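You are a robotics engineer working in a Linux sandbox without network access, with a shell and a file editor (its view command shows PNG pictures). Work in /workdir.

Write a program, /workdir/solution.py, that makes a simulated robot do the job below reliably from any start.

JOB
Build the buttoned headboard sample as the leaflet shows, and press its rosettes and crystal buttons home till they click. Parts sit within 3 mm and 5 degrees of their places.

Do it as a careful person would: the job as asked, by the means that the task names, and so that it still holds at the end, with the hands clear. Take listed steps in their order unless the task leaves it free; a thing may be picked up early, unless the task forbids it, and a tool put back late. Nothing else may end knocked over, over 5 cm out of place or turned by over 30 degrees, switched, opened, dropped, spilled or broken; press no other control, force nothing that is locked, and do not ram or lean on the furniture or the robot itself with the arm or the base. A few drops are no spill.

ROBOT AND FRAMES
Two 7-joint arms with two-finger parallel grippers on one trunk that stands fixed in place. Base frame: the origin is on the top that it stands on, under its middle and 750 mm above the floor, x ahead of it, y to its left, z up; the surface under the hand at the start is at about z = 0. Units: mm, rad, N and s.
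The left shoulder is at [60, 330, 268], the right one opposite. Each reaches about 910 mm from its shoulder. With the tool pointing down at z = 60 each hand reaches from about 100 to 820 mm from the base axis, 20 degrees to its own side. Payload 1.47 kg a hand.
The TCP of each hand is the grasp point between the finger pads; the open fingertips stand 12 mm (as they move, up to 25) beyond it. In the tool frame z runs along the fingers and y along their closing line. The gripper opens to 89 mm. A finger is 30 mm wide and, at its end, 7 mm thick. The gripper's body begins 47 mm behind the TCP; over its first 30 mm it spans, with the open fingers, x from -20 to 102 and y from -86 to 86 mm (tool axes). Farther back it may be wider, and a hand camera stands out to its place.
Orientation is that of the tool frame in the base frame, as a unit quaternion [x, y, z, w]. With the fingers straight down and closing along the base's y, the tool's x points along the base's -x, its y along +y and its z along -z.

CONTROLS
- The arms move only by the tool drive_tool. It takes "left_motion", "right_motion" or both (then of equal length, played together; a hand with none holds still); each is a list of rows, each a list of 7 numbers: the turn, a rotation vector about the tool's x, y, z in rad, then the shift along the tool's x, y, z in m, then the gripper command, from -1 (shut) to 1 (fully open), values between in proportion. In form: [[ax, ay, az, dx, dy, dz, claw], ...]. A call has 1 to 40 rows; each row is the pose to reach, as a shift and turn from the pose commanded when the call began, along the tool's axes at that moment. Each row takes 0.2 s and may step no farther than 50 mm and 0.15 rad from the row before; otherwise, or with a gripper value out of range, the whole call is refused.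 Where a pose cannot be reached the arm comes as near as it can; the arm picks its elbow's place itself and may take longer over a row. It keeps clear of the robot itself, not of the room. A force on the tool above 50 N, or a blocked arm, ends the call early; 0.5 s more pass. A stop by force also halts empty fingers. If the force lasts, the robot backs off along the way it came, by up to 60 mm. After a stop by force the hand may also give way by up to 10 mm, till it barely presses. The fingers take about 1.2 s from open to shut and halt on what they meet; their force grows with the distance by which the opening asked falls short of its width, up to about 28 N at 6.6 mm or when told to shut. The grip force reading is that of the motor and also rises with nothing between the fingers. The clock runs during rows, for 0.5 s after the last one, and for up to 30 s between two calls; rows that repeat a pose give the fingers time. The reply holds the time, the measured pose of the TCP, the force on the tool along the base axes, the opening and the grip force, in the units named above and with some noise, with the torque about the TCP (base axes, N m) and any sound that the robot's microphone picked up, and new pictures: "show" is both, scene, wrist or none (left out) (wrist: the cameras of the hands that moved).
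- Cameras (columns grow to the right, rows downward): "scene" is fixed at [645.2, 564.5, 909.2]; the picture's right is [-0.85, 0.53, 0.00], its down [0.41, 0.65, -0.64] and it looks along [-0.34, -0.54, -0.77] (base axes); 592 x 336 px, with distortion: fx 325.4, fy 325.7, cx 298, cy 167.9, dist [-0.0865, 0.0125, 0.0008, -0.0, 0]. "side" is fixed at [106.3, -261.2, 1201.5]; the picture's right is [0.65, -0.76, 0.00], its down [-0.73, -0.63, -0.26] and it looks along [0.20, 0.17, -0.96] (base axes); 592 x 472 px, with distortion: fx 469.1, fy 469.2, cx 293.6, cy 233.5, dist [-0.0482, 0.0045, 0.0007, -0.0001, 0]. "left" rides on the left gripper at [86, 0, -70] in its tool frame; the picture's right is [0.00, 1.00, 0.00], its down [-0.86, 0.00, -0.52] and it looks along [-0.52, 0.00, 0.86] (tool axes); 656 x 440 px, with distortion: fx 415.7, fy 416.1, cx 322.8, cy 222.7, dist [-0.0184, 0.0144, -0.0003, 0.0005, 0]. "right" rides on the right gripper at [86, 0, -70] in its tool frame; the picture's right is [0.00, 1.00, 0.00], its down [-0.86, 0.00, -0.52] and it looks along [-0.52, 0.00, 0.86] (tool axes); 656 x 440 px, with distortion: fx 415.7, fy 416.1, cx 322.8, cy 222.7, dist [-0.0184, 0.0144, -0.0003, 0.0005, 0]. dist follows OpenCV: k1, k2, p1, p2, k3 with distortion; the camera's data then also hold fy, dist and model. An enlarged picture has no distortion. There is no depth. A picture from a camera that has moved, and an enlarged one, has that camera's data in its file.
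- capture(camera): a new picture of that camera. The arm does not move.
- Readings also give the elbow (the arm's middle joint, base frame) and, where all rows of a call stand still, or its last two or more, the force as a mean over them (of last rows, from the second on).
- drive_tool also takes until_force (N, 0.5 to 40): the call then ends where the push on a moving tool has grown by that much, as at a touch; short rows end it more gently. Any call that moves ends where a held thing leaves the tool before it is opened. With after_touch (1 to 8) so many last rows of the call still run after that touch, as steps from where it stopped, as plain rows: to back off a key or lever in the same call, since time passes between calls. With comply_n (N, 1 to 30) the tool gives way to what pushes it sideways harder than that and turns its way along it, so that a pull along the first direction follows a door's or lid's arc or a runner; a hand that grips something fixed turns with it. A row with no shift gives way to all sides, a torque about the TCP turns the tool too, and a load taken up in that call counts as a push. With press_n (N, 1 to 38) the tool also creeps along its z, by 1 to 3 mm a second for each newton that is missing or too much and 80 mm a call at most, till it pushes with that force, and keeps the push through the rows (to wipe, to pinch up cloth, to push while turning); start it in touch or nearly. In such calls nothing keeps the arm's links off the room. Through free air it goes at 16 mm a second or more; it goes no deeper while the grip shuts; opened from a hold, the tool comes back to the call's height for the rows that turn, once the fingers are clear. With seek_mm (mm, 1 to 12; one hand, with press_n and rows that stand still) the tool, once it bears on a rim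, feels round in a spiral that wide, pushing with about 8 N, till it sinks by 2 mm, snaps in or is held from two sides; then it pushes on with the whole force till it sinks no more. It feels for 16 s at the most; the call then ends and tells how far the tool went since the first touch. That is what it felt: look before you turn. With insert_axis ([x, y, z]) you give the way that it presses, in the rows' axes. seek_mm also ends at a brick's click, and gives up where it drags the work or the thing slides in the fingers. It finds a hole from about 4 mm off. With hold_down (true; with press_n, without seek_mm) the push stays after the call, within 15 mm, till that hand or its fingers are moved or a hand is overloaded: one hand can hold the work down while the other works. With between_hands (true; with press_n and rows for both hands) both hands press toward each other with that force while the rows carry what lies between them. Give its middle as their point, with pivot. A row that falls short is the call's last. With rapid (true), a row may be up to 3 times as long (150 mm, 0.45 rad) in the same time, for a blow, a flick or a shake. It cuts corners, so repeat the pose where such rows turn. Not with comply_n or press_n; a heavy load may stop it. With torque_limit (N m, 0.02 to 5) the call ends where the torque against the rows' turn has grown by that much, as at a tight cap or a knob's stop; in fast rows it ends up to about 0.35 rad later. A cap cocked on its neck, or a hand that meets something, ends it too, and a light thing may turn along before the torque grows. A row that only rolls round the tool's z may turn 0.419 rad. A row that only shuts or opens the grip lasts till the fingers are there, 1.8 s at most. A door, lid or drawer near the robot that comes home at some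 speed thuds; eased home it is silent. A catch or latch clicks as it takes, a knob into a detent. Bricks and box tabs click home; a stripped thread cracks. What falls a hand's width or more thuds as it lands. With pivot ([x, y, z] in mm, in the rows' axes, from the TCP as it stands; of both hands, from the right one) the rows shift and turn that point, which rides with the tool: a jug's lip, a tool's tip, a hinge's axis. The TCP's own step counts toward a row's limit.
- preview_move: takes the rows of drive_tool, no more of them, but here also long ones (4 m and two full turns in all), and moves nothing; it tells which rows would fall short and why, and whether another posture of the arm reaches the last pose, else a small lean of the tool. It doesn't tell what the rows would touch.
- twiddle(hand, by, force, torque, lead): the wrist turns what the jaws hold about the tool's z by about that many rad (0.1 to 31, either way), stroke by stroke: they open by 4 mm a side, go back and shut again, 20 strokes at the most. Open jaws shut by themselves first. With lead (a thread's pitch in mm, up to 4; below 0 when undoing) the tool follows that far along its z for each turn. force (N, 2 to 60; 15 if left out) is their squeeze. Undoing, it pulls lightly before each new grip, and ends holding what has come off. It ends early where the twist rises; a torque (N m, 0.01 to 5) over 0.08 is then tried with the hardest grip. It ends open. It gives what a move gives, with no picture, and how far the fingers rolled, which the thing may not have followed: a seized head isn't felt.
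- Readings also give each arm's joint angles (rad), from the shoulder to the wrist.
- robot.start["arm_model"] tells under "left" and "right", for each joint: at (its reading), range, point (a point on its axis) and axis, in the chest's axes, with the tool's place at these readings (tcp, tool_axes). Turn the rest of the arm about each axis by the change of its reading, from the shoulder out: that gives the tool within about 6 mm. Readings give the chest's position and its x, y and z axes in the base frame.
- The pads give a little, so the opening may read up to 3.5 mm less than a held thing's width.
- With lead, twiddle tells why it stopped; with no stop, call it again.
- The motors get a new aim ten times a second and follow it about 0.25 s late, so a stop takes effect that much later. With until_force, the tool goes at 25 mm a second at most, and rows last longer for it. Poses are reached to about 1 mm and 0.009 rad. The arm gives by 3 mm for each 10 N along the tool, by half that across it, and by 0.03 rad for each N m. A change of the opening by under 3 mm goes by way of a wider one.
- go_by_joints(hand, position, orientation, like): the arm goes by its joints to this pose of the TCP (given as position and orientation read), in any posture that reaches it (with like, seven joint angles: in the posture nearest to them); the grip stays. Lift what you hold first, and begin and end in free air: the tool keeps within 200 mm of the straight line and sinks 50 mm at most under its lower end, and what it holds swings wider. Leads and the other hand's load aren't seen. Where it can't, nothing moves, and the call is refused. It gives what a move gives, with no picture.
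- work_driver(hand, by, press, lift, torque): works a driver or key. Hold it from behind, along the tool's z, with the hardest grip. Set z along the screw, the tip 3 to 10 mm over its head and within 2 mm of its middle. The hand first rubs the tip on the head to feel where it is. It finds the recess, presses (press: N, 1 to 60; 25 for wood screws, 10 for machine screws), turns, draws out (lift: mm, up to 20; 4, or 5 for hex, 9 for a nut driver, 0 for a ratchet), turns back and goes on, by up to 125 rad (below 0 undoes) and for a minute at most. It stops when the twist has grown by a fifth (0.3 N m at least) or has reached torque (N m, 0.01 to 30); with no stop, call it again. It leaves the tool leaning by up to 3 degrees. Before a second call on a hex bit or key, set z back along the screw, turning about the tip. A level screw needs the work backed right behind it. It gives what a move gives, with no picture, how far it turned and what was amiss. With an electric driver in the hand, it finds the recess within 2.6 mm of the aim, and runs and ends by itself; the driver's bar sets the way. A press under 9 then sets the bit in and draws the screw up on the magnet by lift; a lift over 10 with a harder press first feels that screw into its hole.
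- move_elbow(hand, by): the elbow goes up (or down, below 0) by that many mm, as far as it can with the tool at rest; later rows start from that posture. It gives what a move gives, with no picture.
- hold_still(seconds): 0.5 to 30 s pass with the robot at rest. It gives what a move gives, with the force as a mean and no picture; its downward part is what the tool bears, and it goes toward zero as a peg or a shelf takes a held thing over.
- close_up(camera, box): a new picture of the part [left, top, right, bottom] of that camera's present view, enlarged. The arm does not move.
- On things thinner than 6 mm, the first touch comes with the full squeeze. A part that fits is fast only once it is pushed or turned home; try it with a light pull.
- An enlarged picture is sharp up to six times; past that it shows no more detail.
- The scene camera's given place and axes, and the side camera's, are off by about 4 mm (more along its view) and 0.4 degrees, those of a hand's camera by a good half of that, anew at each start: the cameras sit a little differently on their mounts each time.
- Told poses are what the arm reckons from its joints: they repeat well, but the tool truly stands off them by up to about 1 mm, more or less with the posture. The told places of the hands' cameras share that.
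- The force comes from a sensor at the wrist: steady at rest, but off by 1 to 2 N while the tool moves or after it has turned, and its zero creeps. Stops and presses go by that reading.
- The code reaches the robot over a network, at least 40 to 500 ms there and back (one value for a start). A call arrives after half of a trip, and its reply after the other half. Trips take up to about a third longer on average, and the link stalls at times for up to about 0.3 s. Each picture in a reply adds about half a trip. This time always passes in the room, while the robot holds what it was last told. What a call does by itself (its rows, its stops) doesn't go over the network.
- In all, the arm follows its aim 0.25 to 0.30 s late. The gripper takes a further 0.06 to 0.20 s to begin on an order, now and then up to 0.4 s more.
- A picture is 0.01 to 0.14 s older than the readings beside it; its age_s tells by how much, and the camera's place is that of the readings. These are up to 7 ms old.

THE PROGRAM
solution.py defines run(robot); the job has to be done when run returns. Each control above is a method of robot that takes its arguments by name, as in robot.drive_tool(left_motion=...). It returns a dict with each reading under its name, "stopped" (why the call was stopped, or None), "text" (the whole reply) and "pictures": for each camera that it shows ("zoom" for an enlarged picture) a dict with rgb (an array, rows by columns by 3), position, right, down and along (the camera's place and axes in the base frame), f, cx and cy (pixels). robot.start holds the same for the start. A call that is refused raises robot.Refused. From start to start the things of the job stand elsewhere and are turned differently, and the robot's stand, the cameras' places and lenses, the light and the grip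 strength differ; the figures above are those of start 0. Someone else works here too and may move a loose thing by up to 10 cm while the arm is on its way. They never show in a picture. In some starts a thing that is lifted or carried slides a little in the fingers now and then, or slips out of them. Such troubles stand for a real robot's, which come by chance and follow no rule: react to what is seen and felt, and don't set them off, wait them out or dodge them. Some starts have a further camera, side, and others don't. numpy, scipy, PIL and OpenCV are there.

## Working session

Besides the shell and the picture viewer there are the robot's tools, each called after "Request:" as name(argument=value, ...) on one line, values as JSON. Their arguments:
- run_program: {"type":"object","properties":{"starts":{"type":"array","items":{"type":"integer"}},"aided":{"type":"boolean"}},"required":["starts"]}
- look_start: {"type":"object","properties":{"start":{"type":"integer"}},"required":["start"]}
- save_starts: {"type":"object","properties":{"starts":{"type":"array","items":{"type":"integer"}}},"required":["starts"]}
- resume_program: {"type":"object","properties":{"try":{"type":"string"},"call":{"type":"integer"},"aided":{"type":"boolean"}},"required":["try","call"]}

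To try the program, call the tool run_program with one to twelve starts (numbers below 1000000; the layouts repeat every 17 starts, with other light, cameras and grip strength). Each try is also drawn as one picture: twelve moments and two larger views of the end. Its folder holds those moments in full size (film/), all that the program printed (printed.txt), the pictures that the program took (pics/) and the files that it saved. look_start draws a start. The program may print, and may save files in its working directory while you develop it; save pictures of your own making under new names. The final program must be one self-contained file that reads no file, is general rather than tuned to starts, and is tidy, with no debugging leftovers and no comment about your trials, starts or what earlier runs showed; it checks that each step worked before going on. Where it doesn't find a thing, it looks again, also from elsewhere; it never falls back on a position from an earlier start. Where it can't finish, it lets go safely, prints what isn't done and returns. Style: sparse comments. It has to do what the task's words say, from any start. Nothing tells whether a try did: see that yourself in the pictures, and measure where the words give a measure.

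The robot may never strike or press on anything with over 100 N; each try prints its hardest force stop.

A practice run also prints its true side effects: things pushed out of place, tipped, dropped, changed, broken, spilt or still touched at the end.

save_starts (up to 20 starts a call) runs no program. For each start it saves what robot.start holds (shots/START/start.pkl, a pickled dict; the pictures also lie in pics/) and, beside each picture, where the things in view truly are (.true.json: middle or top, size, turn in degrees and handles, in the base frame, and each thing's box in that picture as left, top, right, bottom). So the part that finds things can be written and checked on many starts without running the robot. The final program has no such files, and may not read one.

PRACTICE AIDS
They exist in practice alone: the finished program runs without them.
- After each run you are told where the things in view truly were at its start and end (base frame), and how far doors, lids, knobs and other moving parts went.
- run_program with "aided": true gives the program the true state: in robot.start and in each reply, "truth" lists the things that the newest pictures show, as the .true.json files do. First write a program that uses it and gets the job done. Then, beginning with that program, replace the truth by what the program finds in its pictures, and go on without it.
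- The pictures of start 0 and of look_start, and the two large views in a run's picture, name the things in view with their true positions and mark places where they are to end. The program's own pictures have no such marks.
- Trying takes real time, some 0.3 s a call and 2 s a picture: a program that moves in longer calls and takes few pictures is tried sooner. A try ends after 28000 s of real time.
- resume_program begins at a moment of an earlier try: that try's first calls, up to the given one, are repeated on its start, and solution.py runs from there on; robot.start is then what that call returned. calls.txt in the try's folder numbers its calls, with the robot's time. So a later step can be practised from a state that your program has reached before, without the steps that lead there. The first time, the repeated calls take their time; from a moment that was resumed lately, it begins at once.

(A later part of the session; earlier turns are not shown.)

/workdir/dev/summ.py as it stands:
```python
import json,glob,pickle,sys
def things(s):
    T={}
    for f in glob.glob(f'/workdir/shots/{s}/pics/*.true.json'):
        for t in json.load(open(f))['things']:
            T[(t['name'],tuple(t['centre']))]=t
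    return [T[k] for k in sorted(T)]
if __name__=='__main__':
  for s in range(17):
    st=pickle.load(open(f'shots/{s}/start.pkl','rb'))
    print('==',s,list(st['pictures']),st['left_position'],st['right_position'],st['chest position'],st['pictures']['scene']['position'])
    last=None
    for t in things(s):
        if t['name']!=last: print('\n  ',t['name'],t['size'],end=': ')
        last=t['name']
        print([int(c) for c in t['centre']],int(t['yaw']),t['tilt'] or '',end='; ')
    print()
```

```bash
cd /workdir; cat dev/src/h_plan.py dev/src/i_hand.py; cat dev/debug.py dev/build.sh dev/brief.sh dev/lg.py dev/shapefit.py dev/ed.py
```

```text
# ---------------------------------------------------------------- choosing grasps

TRAVEL_HEIGHT = 160.0
BITES = {'stile': (15, 8.5), 'rail': (15, 8.5), 'rosette': (14, 9), 'pink pad': (15,), 'teal pad': (15,), 'button': (5.5,)}


@dataclass
class Plan:
    """How a hand takes a part and where it puts it; `grip` is the part's pose in the tool's axes."""
    hand: object
    part: Part
    grip: np.ndarray
    opening: float
    goal: np.ndarray
    pick_posture: np.ndarray
    put_posture: np.ndarray
    cost: float


def clear_of_robot(T):
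    """The pose, moved up and away from the nearest of the robot's columns till the hand has room to swing."""
    column = min(ROBOT[:3], key=lambda part: apart(part.T, T)).T
    for _ in range(8):
        if apart(column, T) > 300 or COLUMNS.hand_gap(T, 44) > 16:
            break
        T = pose((*10 * (T - column)[:2, 3] / apart(column, T), 6)) @ T
    return T


def way_out(T):
    """From a grasp: up, back along the fingers, and on to the height of travel."""
    lifted = raised(T, 30)
    backed = lifted @ pose((0, 0, -50))
    return [T, lifted, backed, clear_of_robot(raised(backed, max(0, TRAVEL_HEIGHT - backed[2, 3])))]


def grips(part):
    """Ways to hold the part, as (awkwardness, its pose in the tool's axes), the plainest first."""
    _, width, height = part.shape.size
    across = np.arctan2(part.T[2, 1], part.T[2, 0])
    spins = across + np.arange(24) * PI / 12 if part.kind in ROUND else (0, PI)
    shifts = (0,) if part.kind == 'rosette' else (0, -7, 7) if part.kind == 'button' else (0, -15, 15, -30, 30, -45, 45)
    tilts = (0, -0.15, 0.15, -0.3, 0.3, -0.45, 0.45) + (-0.6, 0.6) * (part.kind == 'button')
    ways = []
    for spin, tilt, shift, bite in product(spins, tilts, shifts, BITES[part.kind]):
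        R = downward(spin, tilt)
        if part.kind == 'button':
            tip = np.array([0, 0, BUTTON_HEAD]) + R @ (shift, 0, bite + abs(tilt) * 2)
        else:
            tip = np.array([shift, 0, height - bite + FINGER_HALF * abs(np.sin(tilt))])
        tool = pose(tip - fingertip(width) * R[:, 2], R)
        slant = np.arccos(np.clip(-(part.T @ tool)[2, 2], -1, 1))
        low = apply(part.T @ tool, finger_points(round(width)))[:, 2].min()
        if slant < 1.0 and low > 1.5:
            awkward = 4 * abs(tilt) + 1.5 * slant + abs(shift) / (12 if part.kind == 'button' else 30)
            ways.append((awkward + (BITES[part.kind][0] - bite) / 6, inv(tool)))
    return sorted(ways, key=lambda way: way[0])


def centred(kind, grip):
    """The grip once the closing fingers have squared the part up between them."""
    middle = Part(kind, grip).middle
    face = grip[1, :3] * ((1, 1, 0) if kind in ROUND else (0, 1, 0))
    turn = Rotation.from_rotvec(np.cross(grip[:3, :3] @ face / np.linalg.norm(face), (0, 1, 0))).as_matrix()
    return pose(middle * (1, 0, 1), turn) @ pose(-middle) @ grip


def cramped(gap):
    return np.inf if gap < 1.2 else 3 * max(0.0, 1 - gap / 9) ** 2


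def pick_room(obstacles, part, grip):
    """The cost of the lack of room for this grasp, and the opening to come in with."""
    way, width = way_out(part.T @ inv(grip)), round(part.shape.size[1])
    options = [(cramped(obstacles.hand_gap(way[0], width + more)) + cost, width + more) for more, cost in ((16, 0), (11, 0.3), (6, 1))]
    cost, opening = min(options)
    if np.isfinite(cost):
        steps = [raised(way[0], 15), way[1], way[2], way[3]]
        cost = max(cost, cramped(min(obstacles.hand_gap(T, opening) for T in steps)))
        cost += cramped(8 + min(obstacles.gap(apply(T @ grip, part.shape.cloud)) for T in steps[1:]))
    return cost, opening


def put_choice(arm, like, obstacles, kind, grip, goals):
    """The cheapest of the goals (cost, pose) for a part held like this: (cost, pose, posture)."""
    best, width = (np.inf, None, None), round(SHAPES[kind].size[1])
    for cost, goal in goals:
        if cost < best[0] - 0.3:
            T = goal @ inv(grip)
            posture, strain = arm.best_posture(way_out(T)[-1], T, like)
            if cost + strain < min(best[0], 6):
                cost += strain + cramped(min(obstacles.hand_gap(step, width + 10) for step in way_out(T)))
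                best = min(best, (cost, goal, posture), key=lambda option: option[0])
    return best


def best_plan(hands, part, pick_obstacles, put_obstacles, goals, barred=()):
    """The cheapest way to bring the part to one of the poses that goals(hand, grip) offers, or None."""
    best = None
    for (awkward, grip), hand in product(grips(part), hands):
        limit = best.cost - 0.1 if best else 16
        if awkward > limit:
            break
        T = part.T @ inv(grip)
        if any(hand is other and apart(T, U) < 20 and np.linalg.norm(turn_between(T, U)) < 0.35 for other, U in barred):
            continue
        posture, strain = hand.arm.best_posture(way_out(T)[-1], T)
        cost = awkward + strain + hand.reluctance + hand.effort(part.middle) / 2
        if strain > 6 or cost > limit:
            continue
        room, opening = pick_room(pick_obstacles, part, grip)
        if cost + room < limit:
            more, goal, put_posture = put_choice(hand.arm, posture, put_obstacles, part.kind, grip, goals(hand, grip))
            if cost + room + more < limit:
                best = Plan(hand, part, grip, opening, goal, posture, put_posture, cost + room + more)
    return best


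def seat_goals(board, seat):
    """A seat's poses that look alike; those come first in which the camera hangs over the board's inside."""
    def goals(_, grip):
        spins = np.arange(12) * PI / 6 if seat.kind in ROUND else (0, PI)
        poses = [board.T @ seat.T @ flat(0, 0, 0, spin) for spin in spins]
        inward = board.T[:2, 3] - poses[0][:2, 3]
        costs = [abs(0.3 + (T @ inv(grip))[:2, 0] @ inward / 160) * (0.7 if seat.kind in ROUND else 0) for T in poses]
        return sorted(zip(costs, poses), key=lambda goal: goal[0])
    return goals


# ---------------------------------------------------------------- moving a hand

class Setback(Exception):
    """A step went otherwise than it should; the job looks again round `place`, if there is one, and tries anew."""

    def __init__(self, text, place=None):
        super().__init__(text)
        self.place = place


class Hand:
    def __init__(self, robot, name):
        self.robot, self.name = robot, name
        self.arm = Arm(robot.start['arm_model'][name], robot.start['chest position'])
        self.side = np.sign(self.arm.shoulder[1])
        self.offset = np.eye(4)
        self.claw, self.load, self.sounds, self.parked, self.reluctance = 1.0, None, [], False, 0.0
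        self.read(robot.start)

    def read(self, reply):
        def get(key):
            return np.array(reply[f'{self.name}_{key}'], float)

        self.T = pose(get('position'), Rotation.from_quat(get('orientation')).as_matrix())
        self.joints, self.force, self.opening = get('joint angles'), get('ft_force'), float(get('opening'))
        self.stopped = reply.get('stopped')
        self.torque = get('ft_torque') * 1000  #dbg
        self.sounds += [sound for sound in ('pop', 'snap') if sound in str(reply.get('heard', ''))]
        if self.load and self.opening < self.load.shape.size[1] - 6:
            kind, self.load = self.load.kind, None
            raise Setback(f'the {kind} slipped out', self.T[:3, 3])

    def rows(self, poses, step):
        rows, last = [], self.T
        for T in poses:
            shift, turn = T[:3, 3] - last[:3, 3], turn_between(last, T)
            count = int(max(np.linalg.norm(shift) / step, np.linalg.norm(turn) / 0.1)) + 1
            for share in np.arange(1, count + 1) / count:
                row = inv(self.T) @ pose(last[:3, 3] + share * shift, last[:3, :3] @ Rotation.from_rotvec(share * turn).as_matrix())
                rows.append([*Rotation.from_matrix(row[:3, :3]).as_rotvec().tolist(), *(row[:3, 3] / 1000).tolist(), self.claw])
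            last = T
        return rows

    def move(self, *poses, step=30.0, **options):
        """Goes straight from pose to pose; tells whether it was stopped."""
        rows = self.rows(poses, step)
        self.parked = False
        self.read(self.robot.drive_tool(**{f'{self.name}_motion': rows[:40]}, **options))
        if len(rows) > 40 and not self.stopped:
            return self.move(poses[-1], step=step, **options)
        return bool(self.stopped)

    def reaches(self, *poses):
        reply = self.robot.preview_move(**{f'{self.name}_motion': self.rows(poses, 30)[:40]})
        'every row is in reach' in reply['text'] or trace('preview', reply['text'][:300])  #dbg
        return 'every row is in reach' in reply['text']

    def settle(self, T, within=0.5):
        for _ in range(4):
            if apart(self.T, T) < within and np.linalg.norm(turn_between(self.T, T)) < 0.008 * within:
                return
            self.move(pose(self.T[:3, 3] + 0.8 * (T[:3, 3] - self.T[:3, 3]), T[:3, :3]))

    def open_to(self, opening):
        claw = float(np.clip(2 * opening / FULL_OPENING - 1, -1, 1))
        if claw != self.claw:
            self.claw = claw
            self.move(self.T)

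    def look(self):
        picture = self.robot.capture(camera=self.name)['pictures'][self.name]
        return View(picture, self.offset, self.opening)

    def free_way(self, obstacles, start, end):
        """Whether the hand and its load stay clear while the joints turn evenly from one posture to the other."""
        count = int(np.abs(end - start).max() / 0.12) + 3
        _, _, axes, places = self.arm.joints_at(np.linspace(start, end, count))
        if places[:, 2].min() < min(places[0, 2], places[-1, 2]) - 40:
            return False
        points = np.vstack([finger_points(round(self.opening))[::5], body_points(round(self.opening))]
                           + ([apply(self.load.T, self.load.shape.cloud)] if self.load else []))
        gaps = [obstacles.gap(apply(pose(p, R), points)) for p, R in zip(places, axes)]
        return min(gaps) >= min(gaps[0] - 3, gaps[-1] - 3, 15)

    def swing(self, T, posture):
        try:
            reply = self.robot.go_by_joints(hand=self.name, position=T[:3, 3].tolist(), like=posture.tolist(),
                                            orientation=Rotation.from_matrix(T[:3, :3]).as_quat().tolist())
        except self.robot.Refused as refusal:
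            self.refusals = getattr(self, 'refusals', 0) + 1; self.refusals < 30 and trace('refused', self.T[:3, 3], self.joints, T[:3, 3], posture)  #dbg
            return False
        self.parked = False
        self.read(reply)
        return not self.stopped

    def travel(self, obstacles, T, posture):
        """Goes to T by the joints, over a stop on the way if need be; tells whether it got there."""
        if self.free_way(obstacles, self.joints, posture) and self.swing(T, posture):
            return True
        middle = (self.joints + posture) / 2
        _, _, axes, place = (value[0] for value in self.arm.joints_at(middle[None]))
        halfway = [pose((*place[:2] + (ahead, 0), height), axes) for ahead, height in product((0, 90), (240, 320))]
        stops = [(U, self.arm.best_posture(U, like=posture)[0]) for U in halfway] + [stop[1:] for stop in self.lookouts]
        stops = sorted((stop for stop in stops if stop[1] is not None), key=lambda stop: np.abs(stop[1] - middle).sum())
        for U, between in stops[:25]:
            if self.free_way(obstacles, self.joints, between) and self.free_way(obstacles, between, posture):
                trace('via', U[:3, 3])  #dbg
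                if self.swing(U, between):
                    return self.swing(T, posture)
        return False

    def feel(self):
        """Leans a little harder on what it has touched, and backs off; gives the force with which that pushed back."""
        touch = self.T
        self.move(*[raised(touch, -1.2)] * 4)
        pressing = self.force
        self.move(*[raised(touch, 2)] * 4)
        return pressing - self.force

    def effort(self, p):
        """How hard a place is to work at: far from this arm's shoulder, or near the other's."""
        own, other = (np.linalg.norm(p[:2] - self.arm.shoulder[:2] * (1, side)) for side in (1, -1))
        return (max(0, own - 580) / 90) ** 2 + (max(0, 290 - other) / 60) ** 2

    def station(self, bearing, distance, turn, height=300.0):
        """A pose given from the shoulder, with angles counted away from the other arm."""
        bearing, turn = self.side * np.radians([bearing, turn])
        return pose((*self.arm.shoulder[:2] + distance * np.array([np.cos(bearing), np.sin(bearing)]), height), downward(bearing + turn))

    @cached_property
    def lookouts(self):
        """Easy places high over the table, as (strain, pose, posture)."""
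        poses = [self.station(*place) for place in product(range(-75, 106, 15), (300, 380, 460), range(30, 360, 30))]
        stops = [(*self.arm.best_posture(T), T) for T in poses if T[0, 3] < 520]
        return [(strain, T, posture) for posture, strain, T in stops if strain < 1]




# ---- dev only
import pickle, sys
np.set_printoptions(precision=1, suppress=True, linewidth=200)
_state = {'calls': 0, 'clock': 0}
_fits = []
_out = open('trace.txt', 'w'); _print = print
def print(*a):
    _print(*a, file=_out); _out.flush()
def trace(*a):
    print(f"[{_state['calls']}]", *a)
class _Spy:
    def __init__(s, r): s.r = r; s.start = r.start; s.Refused = r.Refused
    def __getattr__(s, n):
        def f(**kw):
            o = getattr(s.r, n)(**kw); _state['calls'] += 1; _state['reply'] = o
            if o.get('heard'): trace('HEARD', o['heard'])
            st = o.get('stopped')
            if st and 'seek_mm' not in kw and ('until_force' not in kw or 'as much as was asked' not in st): trace('STOPPED', n, st[:200])
            return o
        return f
_look = Hand.look
def _looked(hand):
    v = _look(hand); v.id = _state['calls']; o = _state['reply']; p = dict(o['pictures'][hand.name])
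    p['rgb'] = cv2.imencode('.jpg', p['rgb'][..., ::-1], [cv2.IMWRITE_JPEG_QUALITY, 97, cv2.IMWRITE_JPEG_SAMPLING_FACTOR, cv2.IMWRITE_JPEG_SAMPLING_FACTOR_444])[1]
    _views[v.id] = (hand.name, p, hand.opening, o.get('truth')); _offsets[hand.name] = hand.offset
    return v
_views, _offsets = {}, {}
Hand.look = _looked
_fit = fit
def fit(views, parts, span, others=(), frame=None, search=True):
    out = _fit(views, parts, span, others, frame, search)
    who = sys._getframe(1).f_code.co_name
    if who not in ('confirm', 'find_leaflet', 'calibrate', 'find_board'):
        _fits.append((_state['calls'], who, [v.id for v in views], [(p.kind, p.T.copy()) for p in parts], span, [(p.kind, p.T.copy()) for p in others], frame, out))
    return out
_run = run
def run(robot):
    import time; t0 = time.process_time()
    try:
        _run(_Spy(robot)); print('cpu %.0f' % (time.process_time() - t0))
    finally:
        pickle.dump((_views, _offsets, _fits), open('log.pkl', 'wb'))
#!/bin/bash
# build.sh [extra files...] : solution.py = src/*.py + extras ; build.sh final : strips #dbg lines
cd /workdir; cat dev/src/*.py > dev/sol.py
if [ "$1" = final ]; then grep -v '#dbg$' dev/sol.py > solution.py; else cat dev/sol.py "$@" > solution.py; fi
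echo 'def trace(*a): print(*a)' >> dev/sol.py
#!/bin/bash
# brief.sh RUNPREFIX : the unusual lines of each try
for d in $(ls -dv /workdir/runs/$1_start*); do echo "== $(basename $d) seated $(grep -c ' inspect ' $d/trace.txt)"
grep -E -v '^\[[0-9]+\] +(found .*True|survey|calibrated|board|locate|at grasp|in hand|track|inspect|pick|via|HEARD snap|SETBACK|insert .*False|press .*snap)|^cpu' $d/trace.txt | cut -c1-${2:-190} | head -${3:-14}; done
"""lg.py RUN call [call...] [-k zoom] [-full]: overlays of the logged fits"""
from data import *
import sol
class Log:
    def __init__(s,run):
        s.raw,s.off,s.fits=pickle.load(open(f'/workdir/runs/{run}/log.pkl','rb')); s.cache={}
    def view(s,i):
        if i not in s.cache:
            h,p,o,t=s.raw[i]; p=dict(p); p['rgb']=cv2.imdecode(p['rgb'],1)[...,::-1].copy(); v=View(p,s.off[h],o); v.truth=t; v.id=i; v.hand=h
            if len(s.cache)>40: s.cache.clear()
            s.cache[i]=v
        return s.cache[i]
    def cases(s,who=None,kind=None,calls=None):
        for c,w,ids,parts,span,others,frame,out in s.fits:
            if (who and w not in who) or (kind and kind not in parts[0][0]) or (calls and c not in calls): continue
            P=[Part(k,T) for k,T in parts]; O=[next((p for p in P if p.kind==k and np.allclose(p.T,T)),None) or Part(k,T) for k,T in others]
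            yield c,w,[s.view(i) for i in ids],P,span,O,frame,out
if __name__=='__main__':
    L=Log(sys.argv[1]); calls=[int(a) for a in sys.argv[2:] if a.isdigit()]; ims=[]; lab=[]; full='-full' in sys.argv
    for c in calls:
        cs=list(L.cases(calls=[c]))
        if not cs: ims.append(L.view(c).rgb[...,::-1]); lab.append(c)
        for c,w,V,P,span,O,frame,(D,q,n) in cs:
            if w=='track' and '-track' not in sys.argv: continue
            M={p:Part(p.kind,D@p.T) for p in P}
            ims.append(overlay(V[-1],list(M.values()),[M.get(o,o) for o in O],k=2 if full else 4,crop=not full)); lab.append(f'{c} {w} {q:.2f}')
    n=len(ims); cols=min(n,2 if full or n==4 else 3); w=750 if full else 480
    sheet(ims,cols,w,int(w*.68) if full else w,lab)
from data import *
import sol
def quality(v,p,others=()):
    P,n=outline(v,p,others); e=edge_strength(v,v.pix(P),n,np.zeros((len(P),1)))[:,0]
    return np.mean(np.sqrt(e+1e-6))
def tune(kind,make,x,cases,steps=(.6,.3,.15)):
    """cases: (view, part, span[, others]); coordinate search over shape numbers"""
    def cost(x,keep=False):
        sol.SHAPES[kind]=make(*x); q=[]
        for c in cases:
            v,p,span=c[:3]; o=c[3] if len(c)>3 else ()
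            D,_,_=fit([v],[p],span,o,search=keep); n=Part(kind,D@p.T); q.append(quality(v,n,o))
            if keep: p.T=n.T
        return np.mean(q)
    x=np.array(x,float); best=cost(x,True)
    for s in steps:
        for rep in range(3):
            ch=False
            for i in range(len(x)):
                for d in (s,-s):
                    y=x.copy(); y[i]+=d; c=cost(y)
                    if c>best: best,x,ch=c,y,True; break
            cost(x,True); best=cost(x)
            if not ch: break
        print(s,x,best)
    cost(x,True); return x
def sub(f,a,b):
    f='/workdir/dev/src/'+f; s=open(f).read(); assert s.count(a)==1,(f,a,s.count(a)); open(f,'w').write(s.replace(a,b))
def between(f,a,b,new):
    f='/workdir/dev/src/'+f; s=open(f).read(); i=s.index(a); j=s.index(b,i) if b else len(s); open(f,'w').write(s[:i]+new+s[j:])
```

```bash
cd /workdir; ls runs | tail -8; cut -c1-170 runs/016_start0/trace.txt | sed -n 1,140p
```

```text
014_start0
015_start0
015_start1
015_start3
015_start4
016_start0
016_start1
016_start4
[16] survey 6
[22] calibrated right [ 0.8  0.2 -0.4] [-0.9  3.8  0.2] 0.11802982380282277
[29] calibrated left [ 0.2 -0.4  1.4] [-1.1 -0.3 -0.9] 0.08981709193079941
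[70] survey 20
[70] board [479.  -82.8   0. ] 0.008337708351756132 leaflet [ 620.9 -106.     0. ] holder [ 279.6 -120.    12.8]
[70] pick right stile [ 426.1 -358.5    9. ] cost 0.0 tilt 0.00 48 [-0.  -0.3 -0.1  2.5 -0.   0.9 -0.2]
[73] locate stile [ 426.6 -358.2    9. ] moved [0.5 0.3 0. ] share 0.82 alike 1.00 n 172
[77] locate stile [ 426.5 -358.1    9. ] moved [-0.1  0.   0. ] share 0.77 alike 0.99 n 226
[79] locate stile [ 426.5 -358.5    9. ] moved [ 0.  -0.3 -0. ] share 0.85 alike 1.00 n 149
[84] at grasp [-0.4 -0.5  0.7]
[90] in hand stile [0.  0.1 0.7] turn [ 0.1 -1.8 -0.3] share 0.92 n 67
[90] track [-0.8 -0.1  0.2] [ 0.5 -0.7 -0. ] share 0.84 n 127
[94] insert stile off [-0.  -0.1] height -0.6 release -1.0 False
[98] track [-0.1 -0.3 -0. ] [-1.  -0.4  2. ] share 0.83 n 183
[98] inspect stile [-0.6  0.1 -1. ] [-2.9  4.4  1. ] share 0.78 n 145 []
[99] pick right stile [ 440.9 -285.3    9. ] cost 0.0 tilt 0.00 48 [ 0.1 -0.2  0.   2.5  0.   0.9  0.2]
[102] locate stile [ 441.4 -285.3    9. ] moved [0.5 0.1 0. ] share 0.79 alike 0.74 n 173
[106] locate stile [ 441.3 -285.2    9. ] moved [-0.1  0.   0. ] share 0.70 alike 0.94 n 226
[108] locate stile [ 441.3 -285.4    9. ] moved [-0.  -0.1  0. ] share 0.73 alike 1.00 n 150
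[109] at grasp [ 0.4  0.4 -0.3]
[115] in hand stile [-0.   0.1 -0.2] turn [0.1 0.4 1.4] share 0.91 n 66
[115] track [-0.1  0.3 -0.1] [ 1.3  0.5 -0.7] share 0.79 n 137
[121] insert stile off [0.3 0.3] height -0.7 release -1.0 False
[125] track [-0.2 -0.4 -0. ] [ 1.5  0.4 -0.1] share 0.79 n 187
[125] inspect stile [-0.7  0.5 -0.7] [-5.8 -1.6 -1. ] share 0.76 n 151 []
[126] pick right rail [ 435.1 -424.4    9. ] cost 0.0 tilt 0.00 48 [-0.1 -0.2 -0.1  2.4 -0.   0.9 -0.2]
[129] locate rail [ 435.7 -424.2    9. ] moved [0.6 0.3 0. ] share 0.77 alike 1.00 n 151
[133] locate rail [ 435.4 -424.2    9. ] moved [-0.3 -0.1  0. ] share 0.75 alike 0.98 n 152
[135] locate rail [ 435.4 -424.4    9. ] moved [-0.  -0.2  0. ] share 0.85 alike 1.00 n 154
[136] at grasp [ 0.2  0.3 -0. ]
[142] in hand rail [0.  0.2 0.3] turn [ 0.2 -4.8  0.2] share 0.83 n 68
[142] track [0.6 0.1 0. ] [-0.7  2.4 -1.1] share 0.83 n 145
[148] insert rail off [-0.2 -0.1] height 10.7 release -1.0 True
[150]    push [-0.3  0.3  1.4] [120. -20. 120.]
[155] insert rail off [-0.7  0.1] height 11.6 release -1.0 True
[157]    push [-0.3 -0.1  0.7] [-130.  -70.  -50.]
[158] insert rail off [-1.   0.1] height 11.6 release -1.0 True
[160]    push [-1.2 -0.1  2.1] [  0. -50. 230.]
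[162] insert rail off [-1.6 -0.1] height 10.2 release -1.0 True
[164]    push [0.7 0.9 1. ] [-40. -60.  30.]
[168] track [-1.9  0.3  0. ] [4.4 1.6 2.1] share 0.79 n 229
[168] inspect rail [-0.1 -0.6 -1.4] [ 0.4  5.6 -0.4] share 0.91 n 135 []
[169] pick right rail [ 432.9 -528.3    9. ] cost 0.0 tilt 0.00 48 [-0.2 -0.1 -0.3  2.3 -0.   0.9  2.5]
[172] locate rail [ 433.  -527.9    9. ] moved [0.1 0.5 0. ] share 0.88 alike 1.00 n 151
[176] locate rail [ 434.2 -527.9    9. ] moved [ 1.2 -0.   0. ] share 0.81 alike 0.99 n 152
[178] locate rail [ 434.2 -527.8    9. ] moved [-0.  0.  0.] share 0.93 alike 1.00 n 154
[180] at grasp [-0.5 -0.1 -0.4]
[186] in hand rail [-0.   0.   1.2] turn [ 0.  13.2  4.8] share 0.90 n 71
[186] track [0.  0.3 0.3] [-0.6  1.8 -0.5] share 0.79 n 184
[192] insert rail off [ 0.8 -0.1] height -0.7 release -1.0 False
[196] track [ 0.3 -0.5  0.4] [-0.1  0.8  0.1] share 0.83 n 259
[196] inspect rail [ 0.1  0.5 -1.2] [ 2.8 -5.7  2.1] share 0.85 n 160 []
[197] pick left rosette [633.4 211.1   9. ] cost 0.4 tilt 0.00 44 [ 0.2  0.4  0.   1.6 -0.   1.1  1.8]
[201] locate rosette [633.3 211.1   9. ] moved [-0.2  0.   0. ] share 0.86 alike 1.00 n 228
[204] locate rosette [633.2 211.1   9. ] moved [-0. -0.  0.] share 0.82 alike 1.00 n 279
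[205] at grasp [-0.2 -0.2 -0.4]
[211] in hand rosette [0.  0.  0.3] turn [-0.  -7.8 -0. ] share 0.74 n 219
[211] track [0.6 0.6 0.3] [-0.6  0.6 -3. ] share 0.88 n 385
[217] insert rosette off [ 0.3 -0.2] height 2.9 release 2.5 False
[221] track [ 0.2 -0.   0.2] [0.1 1.1 0.2] share 0.89 n 403
[221] inspect rosette [0.2 0.5 2.2] [-0.3 11.7  0. ] share 0.90 n 247 []
[224] HEARD snap
[224] press height -0.1 [-1.8  1.3  5.4] ['snap']
[226] pick left rosette [450.1 319.8   9. ] cost 0.1 tilt 0.00 44 [ 0.2 -0.2 -0.1  2.4 -0.   0.9  1.6]
[229] locate rosette [449.9 319.9   9. ] moved [-0.2  0.2  0. ] share 0.81 alike 1.00 n 228
[232] locate rosette [456.1 322.8   9. ] moved [6.2 2.9 0. ] share 0.12 alike 0.00 n 280
rosette: the rosette isn't where it was
[232] SETBACK
[244] survey 5
[244]   found pink pad [552.5 171.6  12.5] 0.89 0.0 True
[244]   found teal pad [444.5 176.3  12.5] 0.88 0.0 True
[244]   found teal pad [258.1 199.6  12.5] 0.87 0.0 True
[244]   found pink pad [347.1 172.6  12.5] 0.84 0.0 True
[244]   found rosette [367.  300.2   9. ] 0.67 0.0 True
[244]   found rosette [504.6 277.6   9. ] 0.63 0.0 True
[244]   found rosette [613.2 542.3   9. ] 0.24 0.0 False
[244]   found rosette [535.7 542.7   9. ] 0.23 0.0 False
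[244]   found rosette [425.4 541.4   9. ] 0.2 0.0 False
[244]   found rosette [327.1 542.7   9. ] 0.15 0.0 False
[244]   found rosette [292.4 543.    9. ] 0.13 0.0 False
[244] pick left rosette [504.6 277.6   9. ] cost 0.6 tilt 0.00 44 [ 1.   0.  -0.9  2.2  0.   0.9  1.7]
[247] locate rosette [504.6 277.5   9. ] moved [ 0.  -0.1  0. ] share 0.81 alike 1.00 n 228
[250] locate rosette [505.  277.2   9. ] moved [ 0.4 -0.3  0. ] share 0.85 alike 1.00 n 279
[252] at grasp [ 0.1 -0.   0.5]
[258] in hand rosette [-0.   0.1 -0. ] turn [-0. -8. -0.] share 0.74 n 217
[258] track [ 0.  -0.2  0.1] [ 2.8  3.  -0.3] share 0.78 n 349
[264] insert rosette off [-0.  -0.8] height 8.7 release 2.5 True
[266]    push [-0.2  0.2  0.5] [-50.  30.   0.]
[271] insert rosette off [ 1.  -1.9] height 9.5 release 2.5 True
[273]    push [-0.7  0.9  1.2] [-40.  20.   0.]
[275] insert rosette off [ 0.3 -0.4] height 2.4 release 2.5 False
[279] track [ 0.1 -0.1  0.3] [ 1.5 -0.7 -0.7] share 0.82 n 386
[279] inspect rosette [ 0.1 -0.3  1.9] [-1.  10.8  0. ] share 0.86 n 248 []
[282] HEARD snap
[282] press height 0.3 [-1.1  3.1  6.6] ['snap']
[284] pick left rosette [367.  300.2   9. ] cost 1.9 tilt 0.30 44 [ 0.3 -0.4  0.   2.6 -0.3  1.   2.1]
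[287] locate rosette [367.  299.7   9. ] moved [ 0.  -0.5  0. ] share 0.75 alike 1.00 n 221
[290] locate rosette [367.2 299.6   9. ] moved [ 0.1 -0.   0. ] share 0.82 alike 1.00 n 271
[291] at grasp [ 0.1  0.2 -0.7]
[297] in hand rosette [ 0.1  0.1 -0.4] turn [-0.  10.2  0. ] share 0.86 n 233
[297] track [-0.6  0.8  0.1] [ 4.8  7.6 -2.7] share 0.86 n 190
[300] insert rosette off [ 0.4 -0.1] height 3.0 release 2.5 False
[304] track [-0.1 -0.2 -0.2] [5.2 7.  2.2] share 0.82 n 270
[304] inspect rosette [ 0.3 -0.6  2.7] [ 7.7 15.7  0. ] share 0.88 n 239 []
[309] press height 25.7 [-0.2  0.2  0.3] []
[311] pick left rosette [222.2 373.8   9. ] cost 2.1 tilt 0.30 44 [-0.1 -0.7  0.   2.8 -0.1  1.3 -0.3]
[314] locate rosette [222.4 374.    9. ] moved [0.1 0.2 0. ] share 0.82 alike 1.00 n 235
[317] locate rosette [222.3 374.3   9. ] moved [-0.1  0.3  0. ] share 0.74 alike 1.00 n 279
[318] at grasp [ 0.3 -0.8 -0.8]
[324] in hand rosette [-0.1 -0.  -0.4] turn [ 0.  -7.4  0. ] share 0.66 n 231
[324] track [ 0.3 -0.9 -0.4] [-1.4 -2.1 -0.3] share 0.84 n 483
[326] insert rosette off [-0.1 -0.4] height 2.6 release 2.5 False
[330] track [-0.1  0.  -0.4] [ 2.2 -3.8  1.4] share 0.78 n 520
[330] inspect rosette [ 0.  -0.   2.6] [11.9 -5.5 -0. ] share 0.84 n 245 []
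[333] HEARD snap
[333] press height 0.1 [-2.3  2.   7. ] ['snap']
[335] pick left pink pad [552.5 171.6  12.5] cost 0.0 tilt 0.00 72 [ 0.4  0.2 -0.1  2.   0.   1.   1.9]
[338] locate pink pad [551.9 171.2  12.5] moved [-0.6 -0.4  0. ] share 0.89 alike 1.00 n 177
[341] locate pink pad [551.8 171.   12.5] moved [-0.1 -0.2 -0. ] share 0.63 alike 1.00 n 186
[342] at grasp [-0.6 -0.5 -0.3]
[348] in hand pink pad [ 1.   0.1 -1.5] turn [-3.8  3.3  3.4] share 0.86 n 128
[348] track [ 0.4 -0.  -0.3] [ 3.1 -3.7 -0.9] share 0.89 n 198
[354] insert pink pad off [0.3 0.2] height 17.9 release 10.3 True
[356]    push [-0.1 -0.3 -0.1] [-20.   0. -10.]
[361] insert pink pad off [-2.5 -0.8] height 10.2 release 10.3 False
[365] track [ 0.1  0.1 -0.2] [ 4.2 -4.8  2.3] share 0.85 n 439
[365] inspect pink pad [-1.5 -1.4  0.7] [-1.9 13.4 -2.9] share 0.91 n 172 []
[366] pick left pink pad [347.1 172.6  12.5] cost 0.0 tilt 0.00 72 [ 0.5 -0.4 -0.   2.6 -0.   0.9 -1.2]
[369] locate pink pad [347.1 173.1  12.5] moved [-0.   0.6  0. ] share 0.83 alike 1.00 n 177
[372] locate pink pad [347.5 173.2  12.5] moved [0.4 0.1 0. ] share 0.51 alike 1.00 n 186
[374] at grasp [ 0.1  0.1 -0.9]
[380] in hand pink pad [ 1.   0.  -1.9] turn [ 1.1  2.9 -1.2] share 0.86 n 129
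[380] track [ 0.4  0.2 -0.1] [ 2.5 -0.8 -1.3] share 0.81 n 226
[386] insert pink pad off [ 0.4 -0.3] height 19.1 release 10.5 True
[388]    push [ 0.  -0.2 -0.1] [ 0. 40.  0.]
[391] insert pink pad off [-1.2  0.6] height 10.5 release 10.5 False
[395] track [-0.1 -0.5  0.5] [-9.3 -5.1 -2.2] share 0.76 n 420
[395] inspect pink pad [-0.1  0.1 -0.1] [ 4.3 20.6 -3.5] share 0.91 n 118 []
[396] pick left teal pad [444.5 176.3  12.5] cost 0.0 tilt 0.00 72 [ 0.4 -0.1 -0.   2.4 -0.   0.9 -1.3]
[399] locate teal pad [444.8 176.4  12.5] moved [0.3 0.1 0. ] share 0.79 alike 1.00 n 177
```

```bash
cd /workdir; cut -c1-170 runs/016_start4/trace.txt | tail -50; cat dev/data.py
```

```text
[22] calibrated right [ 0.  -1.4  0.6] [-4.5  0.8  1.1] 0.16224954176222306
[29] calibrated left [-0.5 -0.5 -1.3] [ 1.  -0.5 -0.3] 0.1199082481519819
[74] survey 22
[74] board [454.4   7.2   0. ] -0.09234565228188134 leaflet [634.3 -20.    0. ] holder [284.9 -12.3  12.8]
[74]   found rosette [347.9 643.6   9. ] 0.28 0.0 False
[74]   found rosette [301.6 643.6   9. ] 0.26 0.0 False
[74]   found rosette [264.2 643.    9. ] 0.24 0.0 False
[74]   found button [ 823.2 -139.3   14.2] 0.27 0.0 False
[74]   found button [ 789.7 -157.    14.2] 0.24 0.0 False
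[74] pick right stile [ 441.1 -196.1    9. ] cost 0.1 tilt 0.00 48 [ 0.1 -0.1  0.2  2.4  0.   0.9 -2.7]
[77] locate stile [ 440.2 -196.2    9. ] moved [-0.8 -0.1  0. ] share 0.89 alike 1.00 n 173
[81] locate stile [ 440.9 -196.4    9. ] moved [ 0.7 -0.3  0. ] share 0.83 alike 0.98 n 226
[83] locate stile [ 441.  -196.1    9. ] moved [0.  0.3 0. ] share 0.81 alike 1.00 n 149
[84] at grasp [0.5 0.1 0.6]
[90] in hand stile [0.  0.4 0.9] turn [0.4 5.6 2. ] share 0.93 n 63
[90] track [-0.5 -0.1  0. ] [-0.4 -1.3 -4.6] share 0.90 n 140
[93] insert stile off [0.4 0.1] height -0.3 release -1.0 False
[97] track [-0.   0.2 -0.3] [-2.2 -0.1 -0.7] share 0.87 n 187
[97] inspect stile [ 0.6 -0.  -0.8] [0.9 3.4 2.8] share 0.94 n 146 []
[98] pick right stile [ 465.3 -263.1    9. ] cost 0.0 tilt 0.00 48 [ 0.3 -0.1 -0.1  2.4 -0.   0.9  0.2]
[101] locate stile [ 466.6 -262.7    9. ] moved [1.3 0.3 0. ] share 0.82 alike 1.00 n 172
[105] locate stile [ 466.2 -262.9    9. ] moved [-0.4 -0.2 -0. ] share 0.75 alike 1.00 n 226
[107] locate stile [ 466.2 -263.4    9. ] moved [-0.  -0.4  0. ] share 0.76 alike 0.99 n 147
[108] at grasp [ 0.   0.  -1.2]
[114] in hand stile [-0.   0.3  0.3] turn [ 0.3 -0.8  3.1] share 0.89 n 65
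[114] track [-0.1 -0.4 -0.3] [2.2 0.9 0.2] share 0.94 n 144
[120] insert stile off [-0.3  0.1] height 25.9 release -1.0 True
[122]    push [-0.2  0.2  0.1] [ 50.  30. -10.]
[127] insert stile off [ 5.6 -2.2] height 28.7 release -1.0 True
[129]    push [ 0.7 -0.1  2.4] [-10.   0.  10.]
[134] insert stile off [ 7.1 -2.1] height 28.4 release -1.0 True
[136]    push [-0.5 -0.1  2.9] [-20. -40.   0.]
[141] insert stile off [-2.3  0.8] height 28.4 release -1.0 True
[143]    push [-1.3  0.2  2.3] [ 30. -60. -20.]
[148] insert stile off [-3.2  1.5] height 28.4 release -1.0 True
[150]    push [-0.6  0.2  3.3] [ 10. -10.   0.]
[155] insert stile off [ 5.1 -0.6] height 28.3 release -1.0 True
[157]    push [-0.3  0.   2.9] [ 40.  20. -10.]
[162] insert stile off [-5.2  0.3] height 28.5 release -1.0 True
[164]    push [-0.4 -0.4  2.8] [-30. -30. -10.]
[169] insert stile off [ 8.1 -0.9] height 28.3 release -1.0 True
[171]    push [-1.  -0.3  2.5] [ 10. -30.  10.]
[176] insert stile off [ 7.5 -0.5] height 28.1 release -1.0 True
[178]    push [0.  0.3 2.1] [-50. -10. -10.]
[183] insert stile off [-7.5  1.5] height 28.2 release -1.0 True
[185]    push [-0.4 -0.3  2.4] [-10. -50. -10.]
stile: the stile won't go in
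[185] SETBACK
not done: stile
cpu 31
import os; os.environ["OMP_NUM_THREADS"]=os.environ["OPENBLAS_NUM_THREADS"]="1"
import glob,json,pickle,sys,cv2,numpy as np
sys.path.insert(0,'/workdir/dev')
from sol import *
from summ import things
np.set_printoptions(precision=2,suppress=True,linewidth=170)
KIND={'plywood backboard':'board','short stile':'stile','long rail':'rail','pink velvet pad':'pink pad','teal velvet pad':'teal pad','corner rosette':'rosette','crystal stud button':'button'}
def load(path):
    d=json.load(open(path+'.json')); d['rgb']=cv2.imread(path+'.png')[...,::-1].copy(); return d
def views(run,opening=2.2):
    out=[]; off={'left':np.eye(4),'right':np.eye(4)}
    for f in sorted(glob.glob(f'/workdir/runs/{run}/pics/*.png')):
        n=f.split('/')[-1]
        if n.startswith('000') or n[4:-4] not in off: continue
        v=View(load(f[:-4]),off[n[4:-4]],opening); v.name=n[:-4]; v.hand=n[4:-4]; out.append(v)
    return out
def truth(s):
    out=[]
    for t in things(s%17):
        k=KIND.get(t['name'])
        if k is None: print('unknown',t['name']); continue
        c=t['centre']; out.append((k,np.array(c,float),t['yaw'],t['tilt'],t['size']))
    return out
def tparts(s):
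    out=[]
    for k,c,yaw,tilt,size in truth(s):
        a=np.radians(yaw)+(PI/2 if k=='board' or 'pad' in k else 0)
        out.append(Part(k,flat(c[0],c[1],(c[2]-25 if k=='button' else 0),a)))
    return out
def overlay(v,parts,others=(),k=2,crop=False,pad=25):
    im=cv2.resize(v.rgb[...,::-1],None,fx=k,fy=k,interpolation=cv2.INTER_CUBIC).copy(); U=[]
    for p in parts:
        P,n=outline(v,p,others); uv=v.pix(P); U.append(uv)
        for u in uv: cv2.circle(im,tuple(np.round(((u+.5)*k-.5)*16).astype(int)),12,(0,255,0),-1,cv2.LINE_AA,4)
    if crop:
        U=np.vstack(U)
        if not len(U): return np.zeros((10,10,3),np.uint8)
        a=np.maximum((U.min(0)-pad)*k,0).astype(int); b=((U.max(0)+pad)*k).astype(int); im=im[a[1]:b[1],a[0]:b[0]]
    return im
def sheet(ims,cols=4,w=320,h=None,labels=None,name='/workdir/dev/m.png'):
    h=h or w; rows=(len(ims)+cols-1)//cols; out=np.zeros((rows*h,cols*w,3),np.uint8)
    for i,im in enumerate(ims):
        k=min(w/im.shape[1],h/im.shape[0]); im=cv2.resize(im,(max(1,int(im.shape[1]*k)),max(1,int(im.shape[0]*k))),interpolation=cv2.INTER_AREA if k<1 else cv2.INTER_CUBIC)
        y,x=i//cols*h,i%cols*w; out[y:y+im.shape[0],x:x+im.shape[1]]=im
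        if labels: cv2.putText(out,str(labels[i]),(x+2,y+12),cv2.FONT_HERSHEY_SIMPLEX,.42,(0,255,255),1,cv2.LINE_AA)
    cv2.imwrite(name,out)
def calibrated(s,run='009'):
    V=views(f'{run}_start{s}'); b=[p for p in tparts(s) if p.kind=='board'][0]
    for h in ('left','right'):
        C=[v for v in V if v.hand==h][-3:]; seen=[]
        for v in C:
            D,q,n=fit([v],[b],(8,8,0,0,0,.04)); p=Part('board',D@b.T)
            D,q,n=fit([v],[p],(3,3,4,.01,.01,.01)); p=Part('board',D@p.T)
            X=np.array([(x,y,18) for x,y in SOCKETS+DOWELS]); uv=v.pix(apply(p.T,X)); ok=sample(v.clear,uv)[:,0]>.99
            seen.append((v,X[ok],uv[ok],q))
        def res(x):
            C[0].offset[:]=twist(x[:6]); T=b.T@flat(x[6],x[7],0,x[8])
            return np.concatenate([(v.pix(apply(T,X))-uv).ravel() for v,X,uv,q in seen]+[x[:3]/10,x[3:6]/.02])
        x=least_squares(res,np.zeros(9),x_scale=[1,1,1,.003,.003,.003,1,1,.01]).x; res(x)
    for v in V: v.__dict__.pop('clear',None)
    return V,Part('board',b.T@flat(x[6],x[7],0,x[8]))
cv2.setNumThreads(1)
def mosaic(V,lo,hi,z=12,res=1.5,parts=(),fn=lambda v:v.rgb[...,::-1]):
    X,Y=np.meshgrid(np.arange(hi[0],lo[0],-res),np.arange(hi[1],lo[1],-res),indexing='ij'); G=np.dstack([X,Y,X*0+z])
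    best=np.zeros(X.shape); im=np.zeros(X.shape+(3,),np.uint8)
    for v in V:
        uv=v.pix(G); d=np.linalg.norm(G-v.T[:3,3],axis=2); w=(sample(v.clear,uv)>.99)*(v.T[2,3]/d)*(apply(inv(v.T),G)[...,2]>50)
        m=w>best; a=sample(np.ascontiguousarray(fn(v)),uv); im[m]=a[m] if a.ndim==3 else (a[m]*255)[:,None]; best[m]=w[m]
    for p in parts:
        P=apply(p.T,p.shape.points); uv=np.c_[(hi[1]-P[:,1])/res,(hi[0]-P[:,0])/res].astype(np.float32)
        cv2.polylines(im,[np.round(cv2.convexHull(uv)).astype(np.int32)],True,(0,255,0),1)
    return im
```

```bash
cd /workdir; cut -c1-150 runs/016_start0/trace.txt | sed -n 140,330p | grep -v -E 'at grasp|HEARD|track' | head -120; ls runs/016_start0; ls runs/016_start0/film
```

```text
[399] locate teal pad [444.8 176.4  12.5] moved [0.3 0.1 0. ] share 0.79 alike 1.00 n 177
[402] locate teal pad [444.8 176.5  12.5] moved [-0.   0.1  0. ] share 0.67 alike 1.00 n 186
[409] in hand teal pad [ 0.8  0.  -1.7] turn [1.3 0.6 4.6] share 0.92 n 127
[415] insert teal pad off [ 0.1 -0.2] height 18.6 release 16.3 False
[419] inspect teal pad [ 0.3 -0.4 -0.1] [8.5 6.9 0.3] share 0.90 n 118 []
[420] pick left teal pad [258.1 199.6  12.5] cost 0.6 tilt 0.00 72 [ 0.6 -0.8  0.   2.9  0.   1.1 -1. ]
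[423] locate teal pad [258.5 198.6  12.5] moved [ 0.3 -1.   0. ] share 0.89 alike 1.00 n 176
[426] locate teal pad [258.5 198.9  12.5] moved [-0.   0.3 -0. ] share 0.68 alike 1.00 n 187
[433] in hand teal pad [ 0.7 -0.1 -0.7] turn [ 5.1 -3.  -1.1] share 0.69 n 127
[439] insert teal pad off [-0.1  0.1] height 15.3 release 15.1 False
[443] inspect teal pad [ 0.1 -0.4  0.7] [ 0.5 12.7 -7.6] share 0.91 n 66 []
[444] pick left button [ 254.3 -120.8   40.2] cost 0.0 tilt 0.00 46 [ 1.2  0.1 -0.1  2.1  0.   0.9 -2. ]
[447] locate button [ 254.9 -120.9   40.8] moved [ 0.6 -0.1  0.6] share 0.71 alike 1.00 n 195
[450] locate button [ 255.1 -120.8   40.2] moved [ 0.2  0.1 -0.6] share 0.75 alike 0.99 n 242
[459] in hand button [-0.  -0.   0.8] turn [ 6.3 -8.8  0. ] share 0.74 n 196
[465] insert button off [0.1 0.8] height 2.6 release 2.5 False
[469] inspect button [ 0.1 -0.4  0.6] [ 2.8 -7.1 -0. ] share 0.64 n 195 []
[472] press height 0.3 [-2.3  1.7  5.4] ['snap']
[474] pick left button [264.7  74.3  40.2] cost 0.0 tilt 0.00 46 [ 0.9 -0.4  0.   2.6  0.   0.9 -2.3]
[477] locate button [265.2  73.8  39.8] moved [ 0.4 -0.4 -0.5] share 0.56 alike 0.98 n 196
[480] locate button [265.   74.   39.9] moved [-0.1  0.2  0.2] share 0.67 alike 0.97 n 248
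[487] in hand button [-0.   0.1  0.5] turn [-12.2  -8.9  -0. ] share 0.71 n 199
[493] insert button off [-0.1  0.2] height 3.0 release 3.3 False
[497] inspect button [ 0.7 -0.1 -0.6] [11.1  2.7 -0. ] share 0.65 n 193 []
[500] press height 0.2 [-0.7  0.1  5.3] ['snap']
[502] pick left button [160.7 -12.9  40.2] cost 0.1 tilt 0.00 46 [ 1.4 -0.3 -0.1  2.5 -0.   0.9 -0.8]
[505] locate button [160.9 -13.1  39.8] moved [ 0.2 -0.2 -0.5] share 0.62 alike 1.00 n 195
[508] locate button [161.5 -11.1  36.7] moved [ 0.6  2.  -3. ] share 0.63 alike 0.97 n 246
[516] in hand button [ 0.   0.1 -1. ] turn [ -8.2 -43.5   0. ] share 0.72 n 196
[522] insert button off [-0.2 -0. ] height 9.5 release 5.7 True
[524]    push [0.  0.2 2.4] [ 50.   0. -10.]
[529] insert button off [-1.3  0.8] height 9.3 release 5.7 True
[531]    push [ 0.5 -1.2  2.9] [ 20. -70. -10.]
[536] insert button off [-1.2 -0.1] height 9.3 release 5.7 True
[538]    push [-0.1  0.4  2.4] [  0. -10.   0.]
[540] insert button off [ 1.7 -0.8] height 5.7 release 5.7 False
[544] inspect button [0.3 0.3 1.7] [ 2.1 -0.5  0. ] share 0.59 n 195 []
[547] press height 0.1 [-2.3  3.2  8.2] ['snap']
[549] pick left button [133.6 115.9  40.2] cost 0.8 tilt 0.00 46 [ 1.3 -0.9 -0.   2.9 -0.   1.1 -1.9]
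[552] locate button [134.9 115.9  38.9] moved [ 1.3 -0.  -1.4] share 0.58 alike 0.99 n 194
[555] locate button [134.4 115.9  39.7] moved [-0.5 -0.   0.8] share 0.65 alike 0.99 n 250
[563] in hand button [ 0.  -0.   0.1] turn [-11.5 -10.9   0. ] share 0.69 n 200
[569] insert button off [-0.2 -0.3] height 3.1 release 3.3 False
[573] inspect button [-0.5 -0.3  0.4] [-6.2 -5.3  0. ] share 0.70 n 194 []
[576] press height 0.2 [-2.2  1.7  6.5] ['snap']
[578] pick left button [ 194.1 -172.4   40.2] cost 1.0 tilt 0.00 46 [ 1.3  0.2 -0.   1.9  0.   1.  -1.8]
[581] locate button [ 196.6 -172.3   35.4] moved [ 2.4  0.  -4.9] share 0.57 alike 1.00 n 192
[584] locate button [ 195.2 -172.4   39.7] moved [-1.4 -0.1  4.3] share 0.69 alike 0.93 n 252
[592] in hand button [0.  0.  0.9] turn [ -6.1 -18.6   0. ] share 0.73 n 199
[598] insert button off [-0.1  0.4] height 9.3 release 2.8 True
[600]    push [-1.8  1.5  2.6] [-30. -60. -10.]
[605] insert button off [-0.8  0.6] height 2.4 release 2.8 False
[609] inspect button [-0.2  0.4  1.7] [-1.6 -7.2  0. ] share 0.76 n 195 []
[612] press height 0.3 [-2.6  1.9  5.7] ['snap']
[614] pick left button [152.4  40.4  40.2] cost 0.0 tilt 0.00 46 [ 1.3 -0.5  0.   2.7  0.   0.9 -0.8]
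[617] locate button [152.7  40.1  39.5] moved [ 0.2 -0.3 -0.8] share 0.62 alike 1.00 n 196
[620] locate button [152.6  39.9  39.8] moved [-0.  -0.2  0.3] share 0.66 alike 0.97 n 249
[627] in hand button [-0.  -0.  -0.1] turn [-25.5 -18.4   0.1] share 0.84 n 197
[633] insert button off [-0.6  0. ] height 3.8 release 3.6 False
[637] inspect button [ 0.1 -0.   2.1] [ 7.3 -4.3 -0. ] share 0.81 n 195 []
[640] press height 0.1 [-2.1  1.5  5.6] ['snap']
[642] pick right button [ 258.1 -362.5   40.2] cost 1.6 tilt 0.15 46 [-0.2 -0.8  0.   2.8  0.   1.2  0.1]
[646] locate button [ 259.2 -363.2   41.9] moved [ 1.1 -0.7  1.6] share 0.72 alike 0.96 n 204
[649] locate button [ 259.  -363.3   40.5] moved [-0.2 -0.1 -1.3] share 0.75 alike 0.94 n 255
[657] in hand button [0.1 0.1 0.7] turn [ 2.8 -8.6 -0.4] share 0.78 n 213
[663] insert button off [0.7 1.1] height 6.3 release 5.0 False
[667] inspect button [0.3 0.5 2.1] [ 2.5 10.9  0. ] share 0.75 n 198 []
[670] press height 0.5 [-0.2 -0.1  0.3] ['snap']
[672] pick right button [ 185.1 -281.5   40.2] cost 2.7 tilt 0.00 46 [ 1.2 -0.7 -0.5  2.7  2.8 -1.  -1.9]
[675] locate button [ 179.2 -279.4   32.9] moved [-5.9  2.2 -7.3] share 0.57 alike 0.96 n 188
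[678] locate button [ 183.7 -280.4   40. ] moved [ 4.5 -1.1  7. ] share 0.83 alike 0.98 n 254
[683] refused [ 192.1 -277.1  166.1] [ 1.2 -0.7 -0.5  2.7  2.8 -1.  -1.9] [ 439.6 -168.3  160. ] [-0.1  0.4  0.7  1.8  2.8 -1.   0.4]
[683] via [ 325.8 -233.9  240. ]
[687] in hand button [0.  0.1 0.8] turn [10.3 -9.8 -0.1] share 0.71 n 198
[693] insert button off [0.  0.4] height 2.6 release 3.0 False
[697] inspect button [-0.4  0.2  1.8] [ 2.6  6.8 -0. ] share 0.63 n 195 []
[700] press height 0.3 [-1.6 -0.9  7.4] ['snap']
cpu 93
calls.txt
film
film.png
log.pkl
pics
printed.txt
solution.py
trace.txt
00_0s.png
01_41s.png
02_82s.png
03_157s.png
04_221s.png
05_312s.png
06_436s.png
07_603s.png
08_785s.png
09_968s.png
10_1142s.png
11_1330s.png
```

```bash
cd /workdir/dev; python lg.py 016_start0 447 450 459 469 505 508 516 581 675
```

```text
(no output)
```

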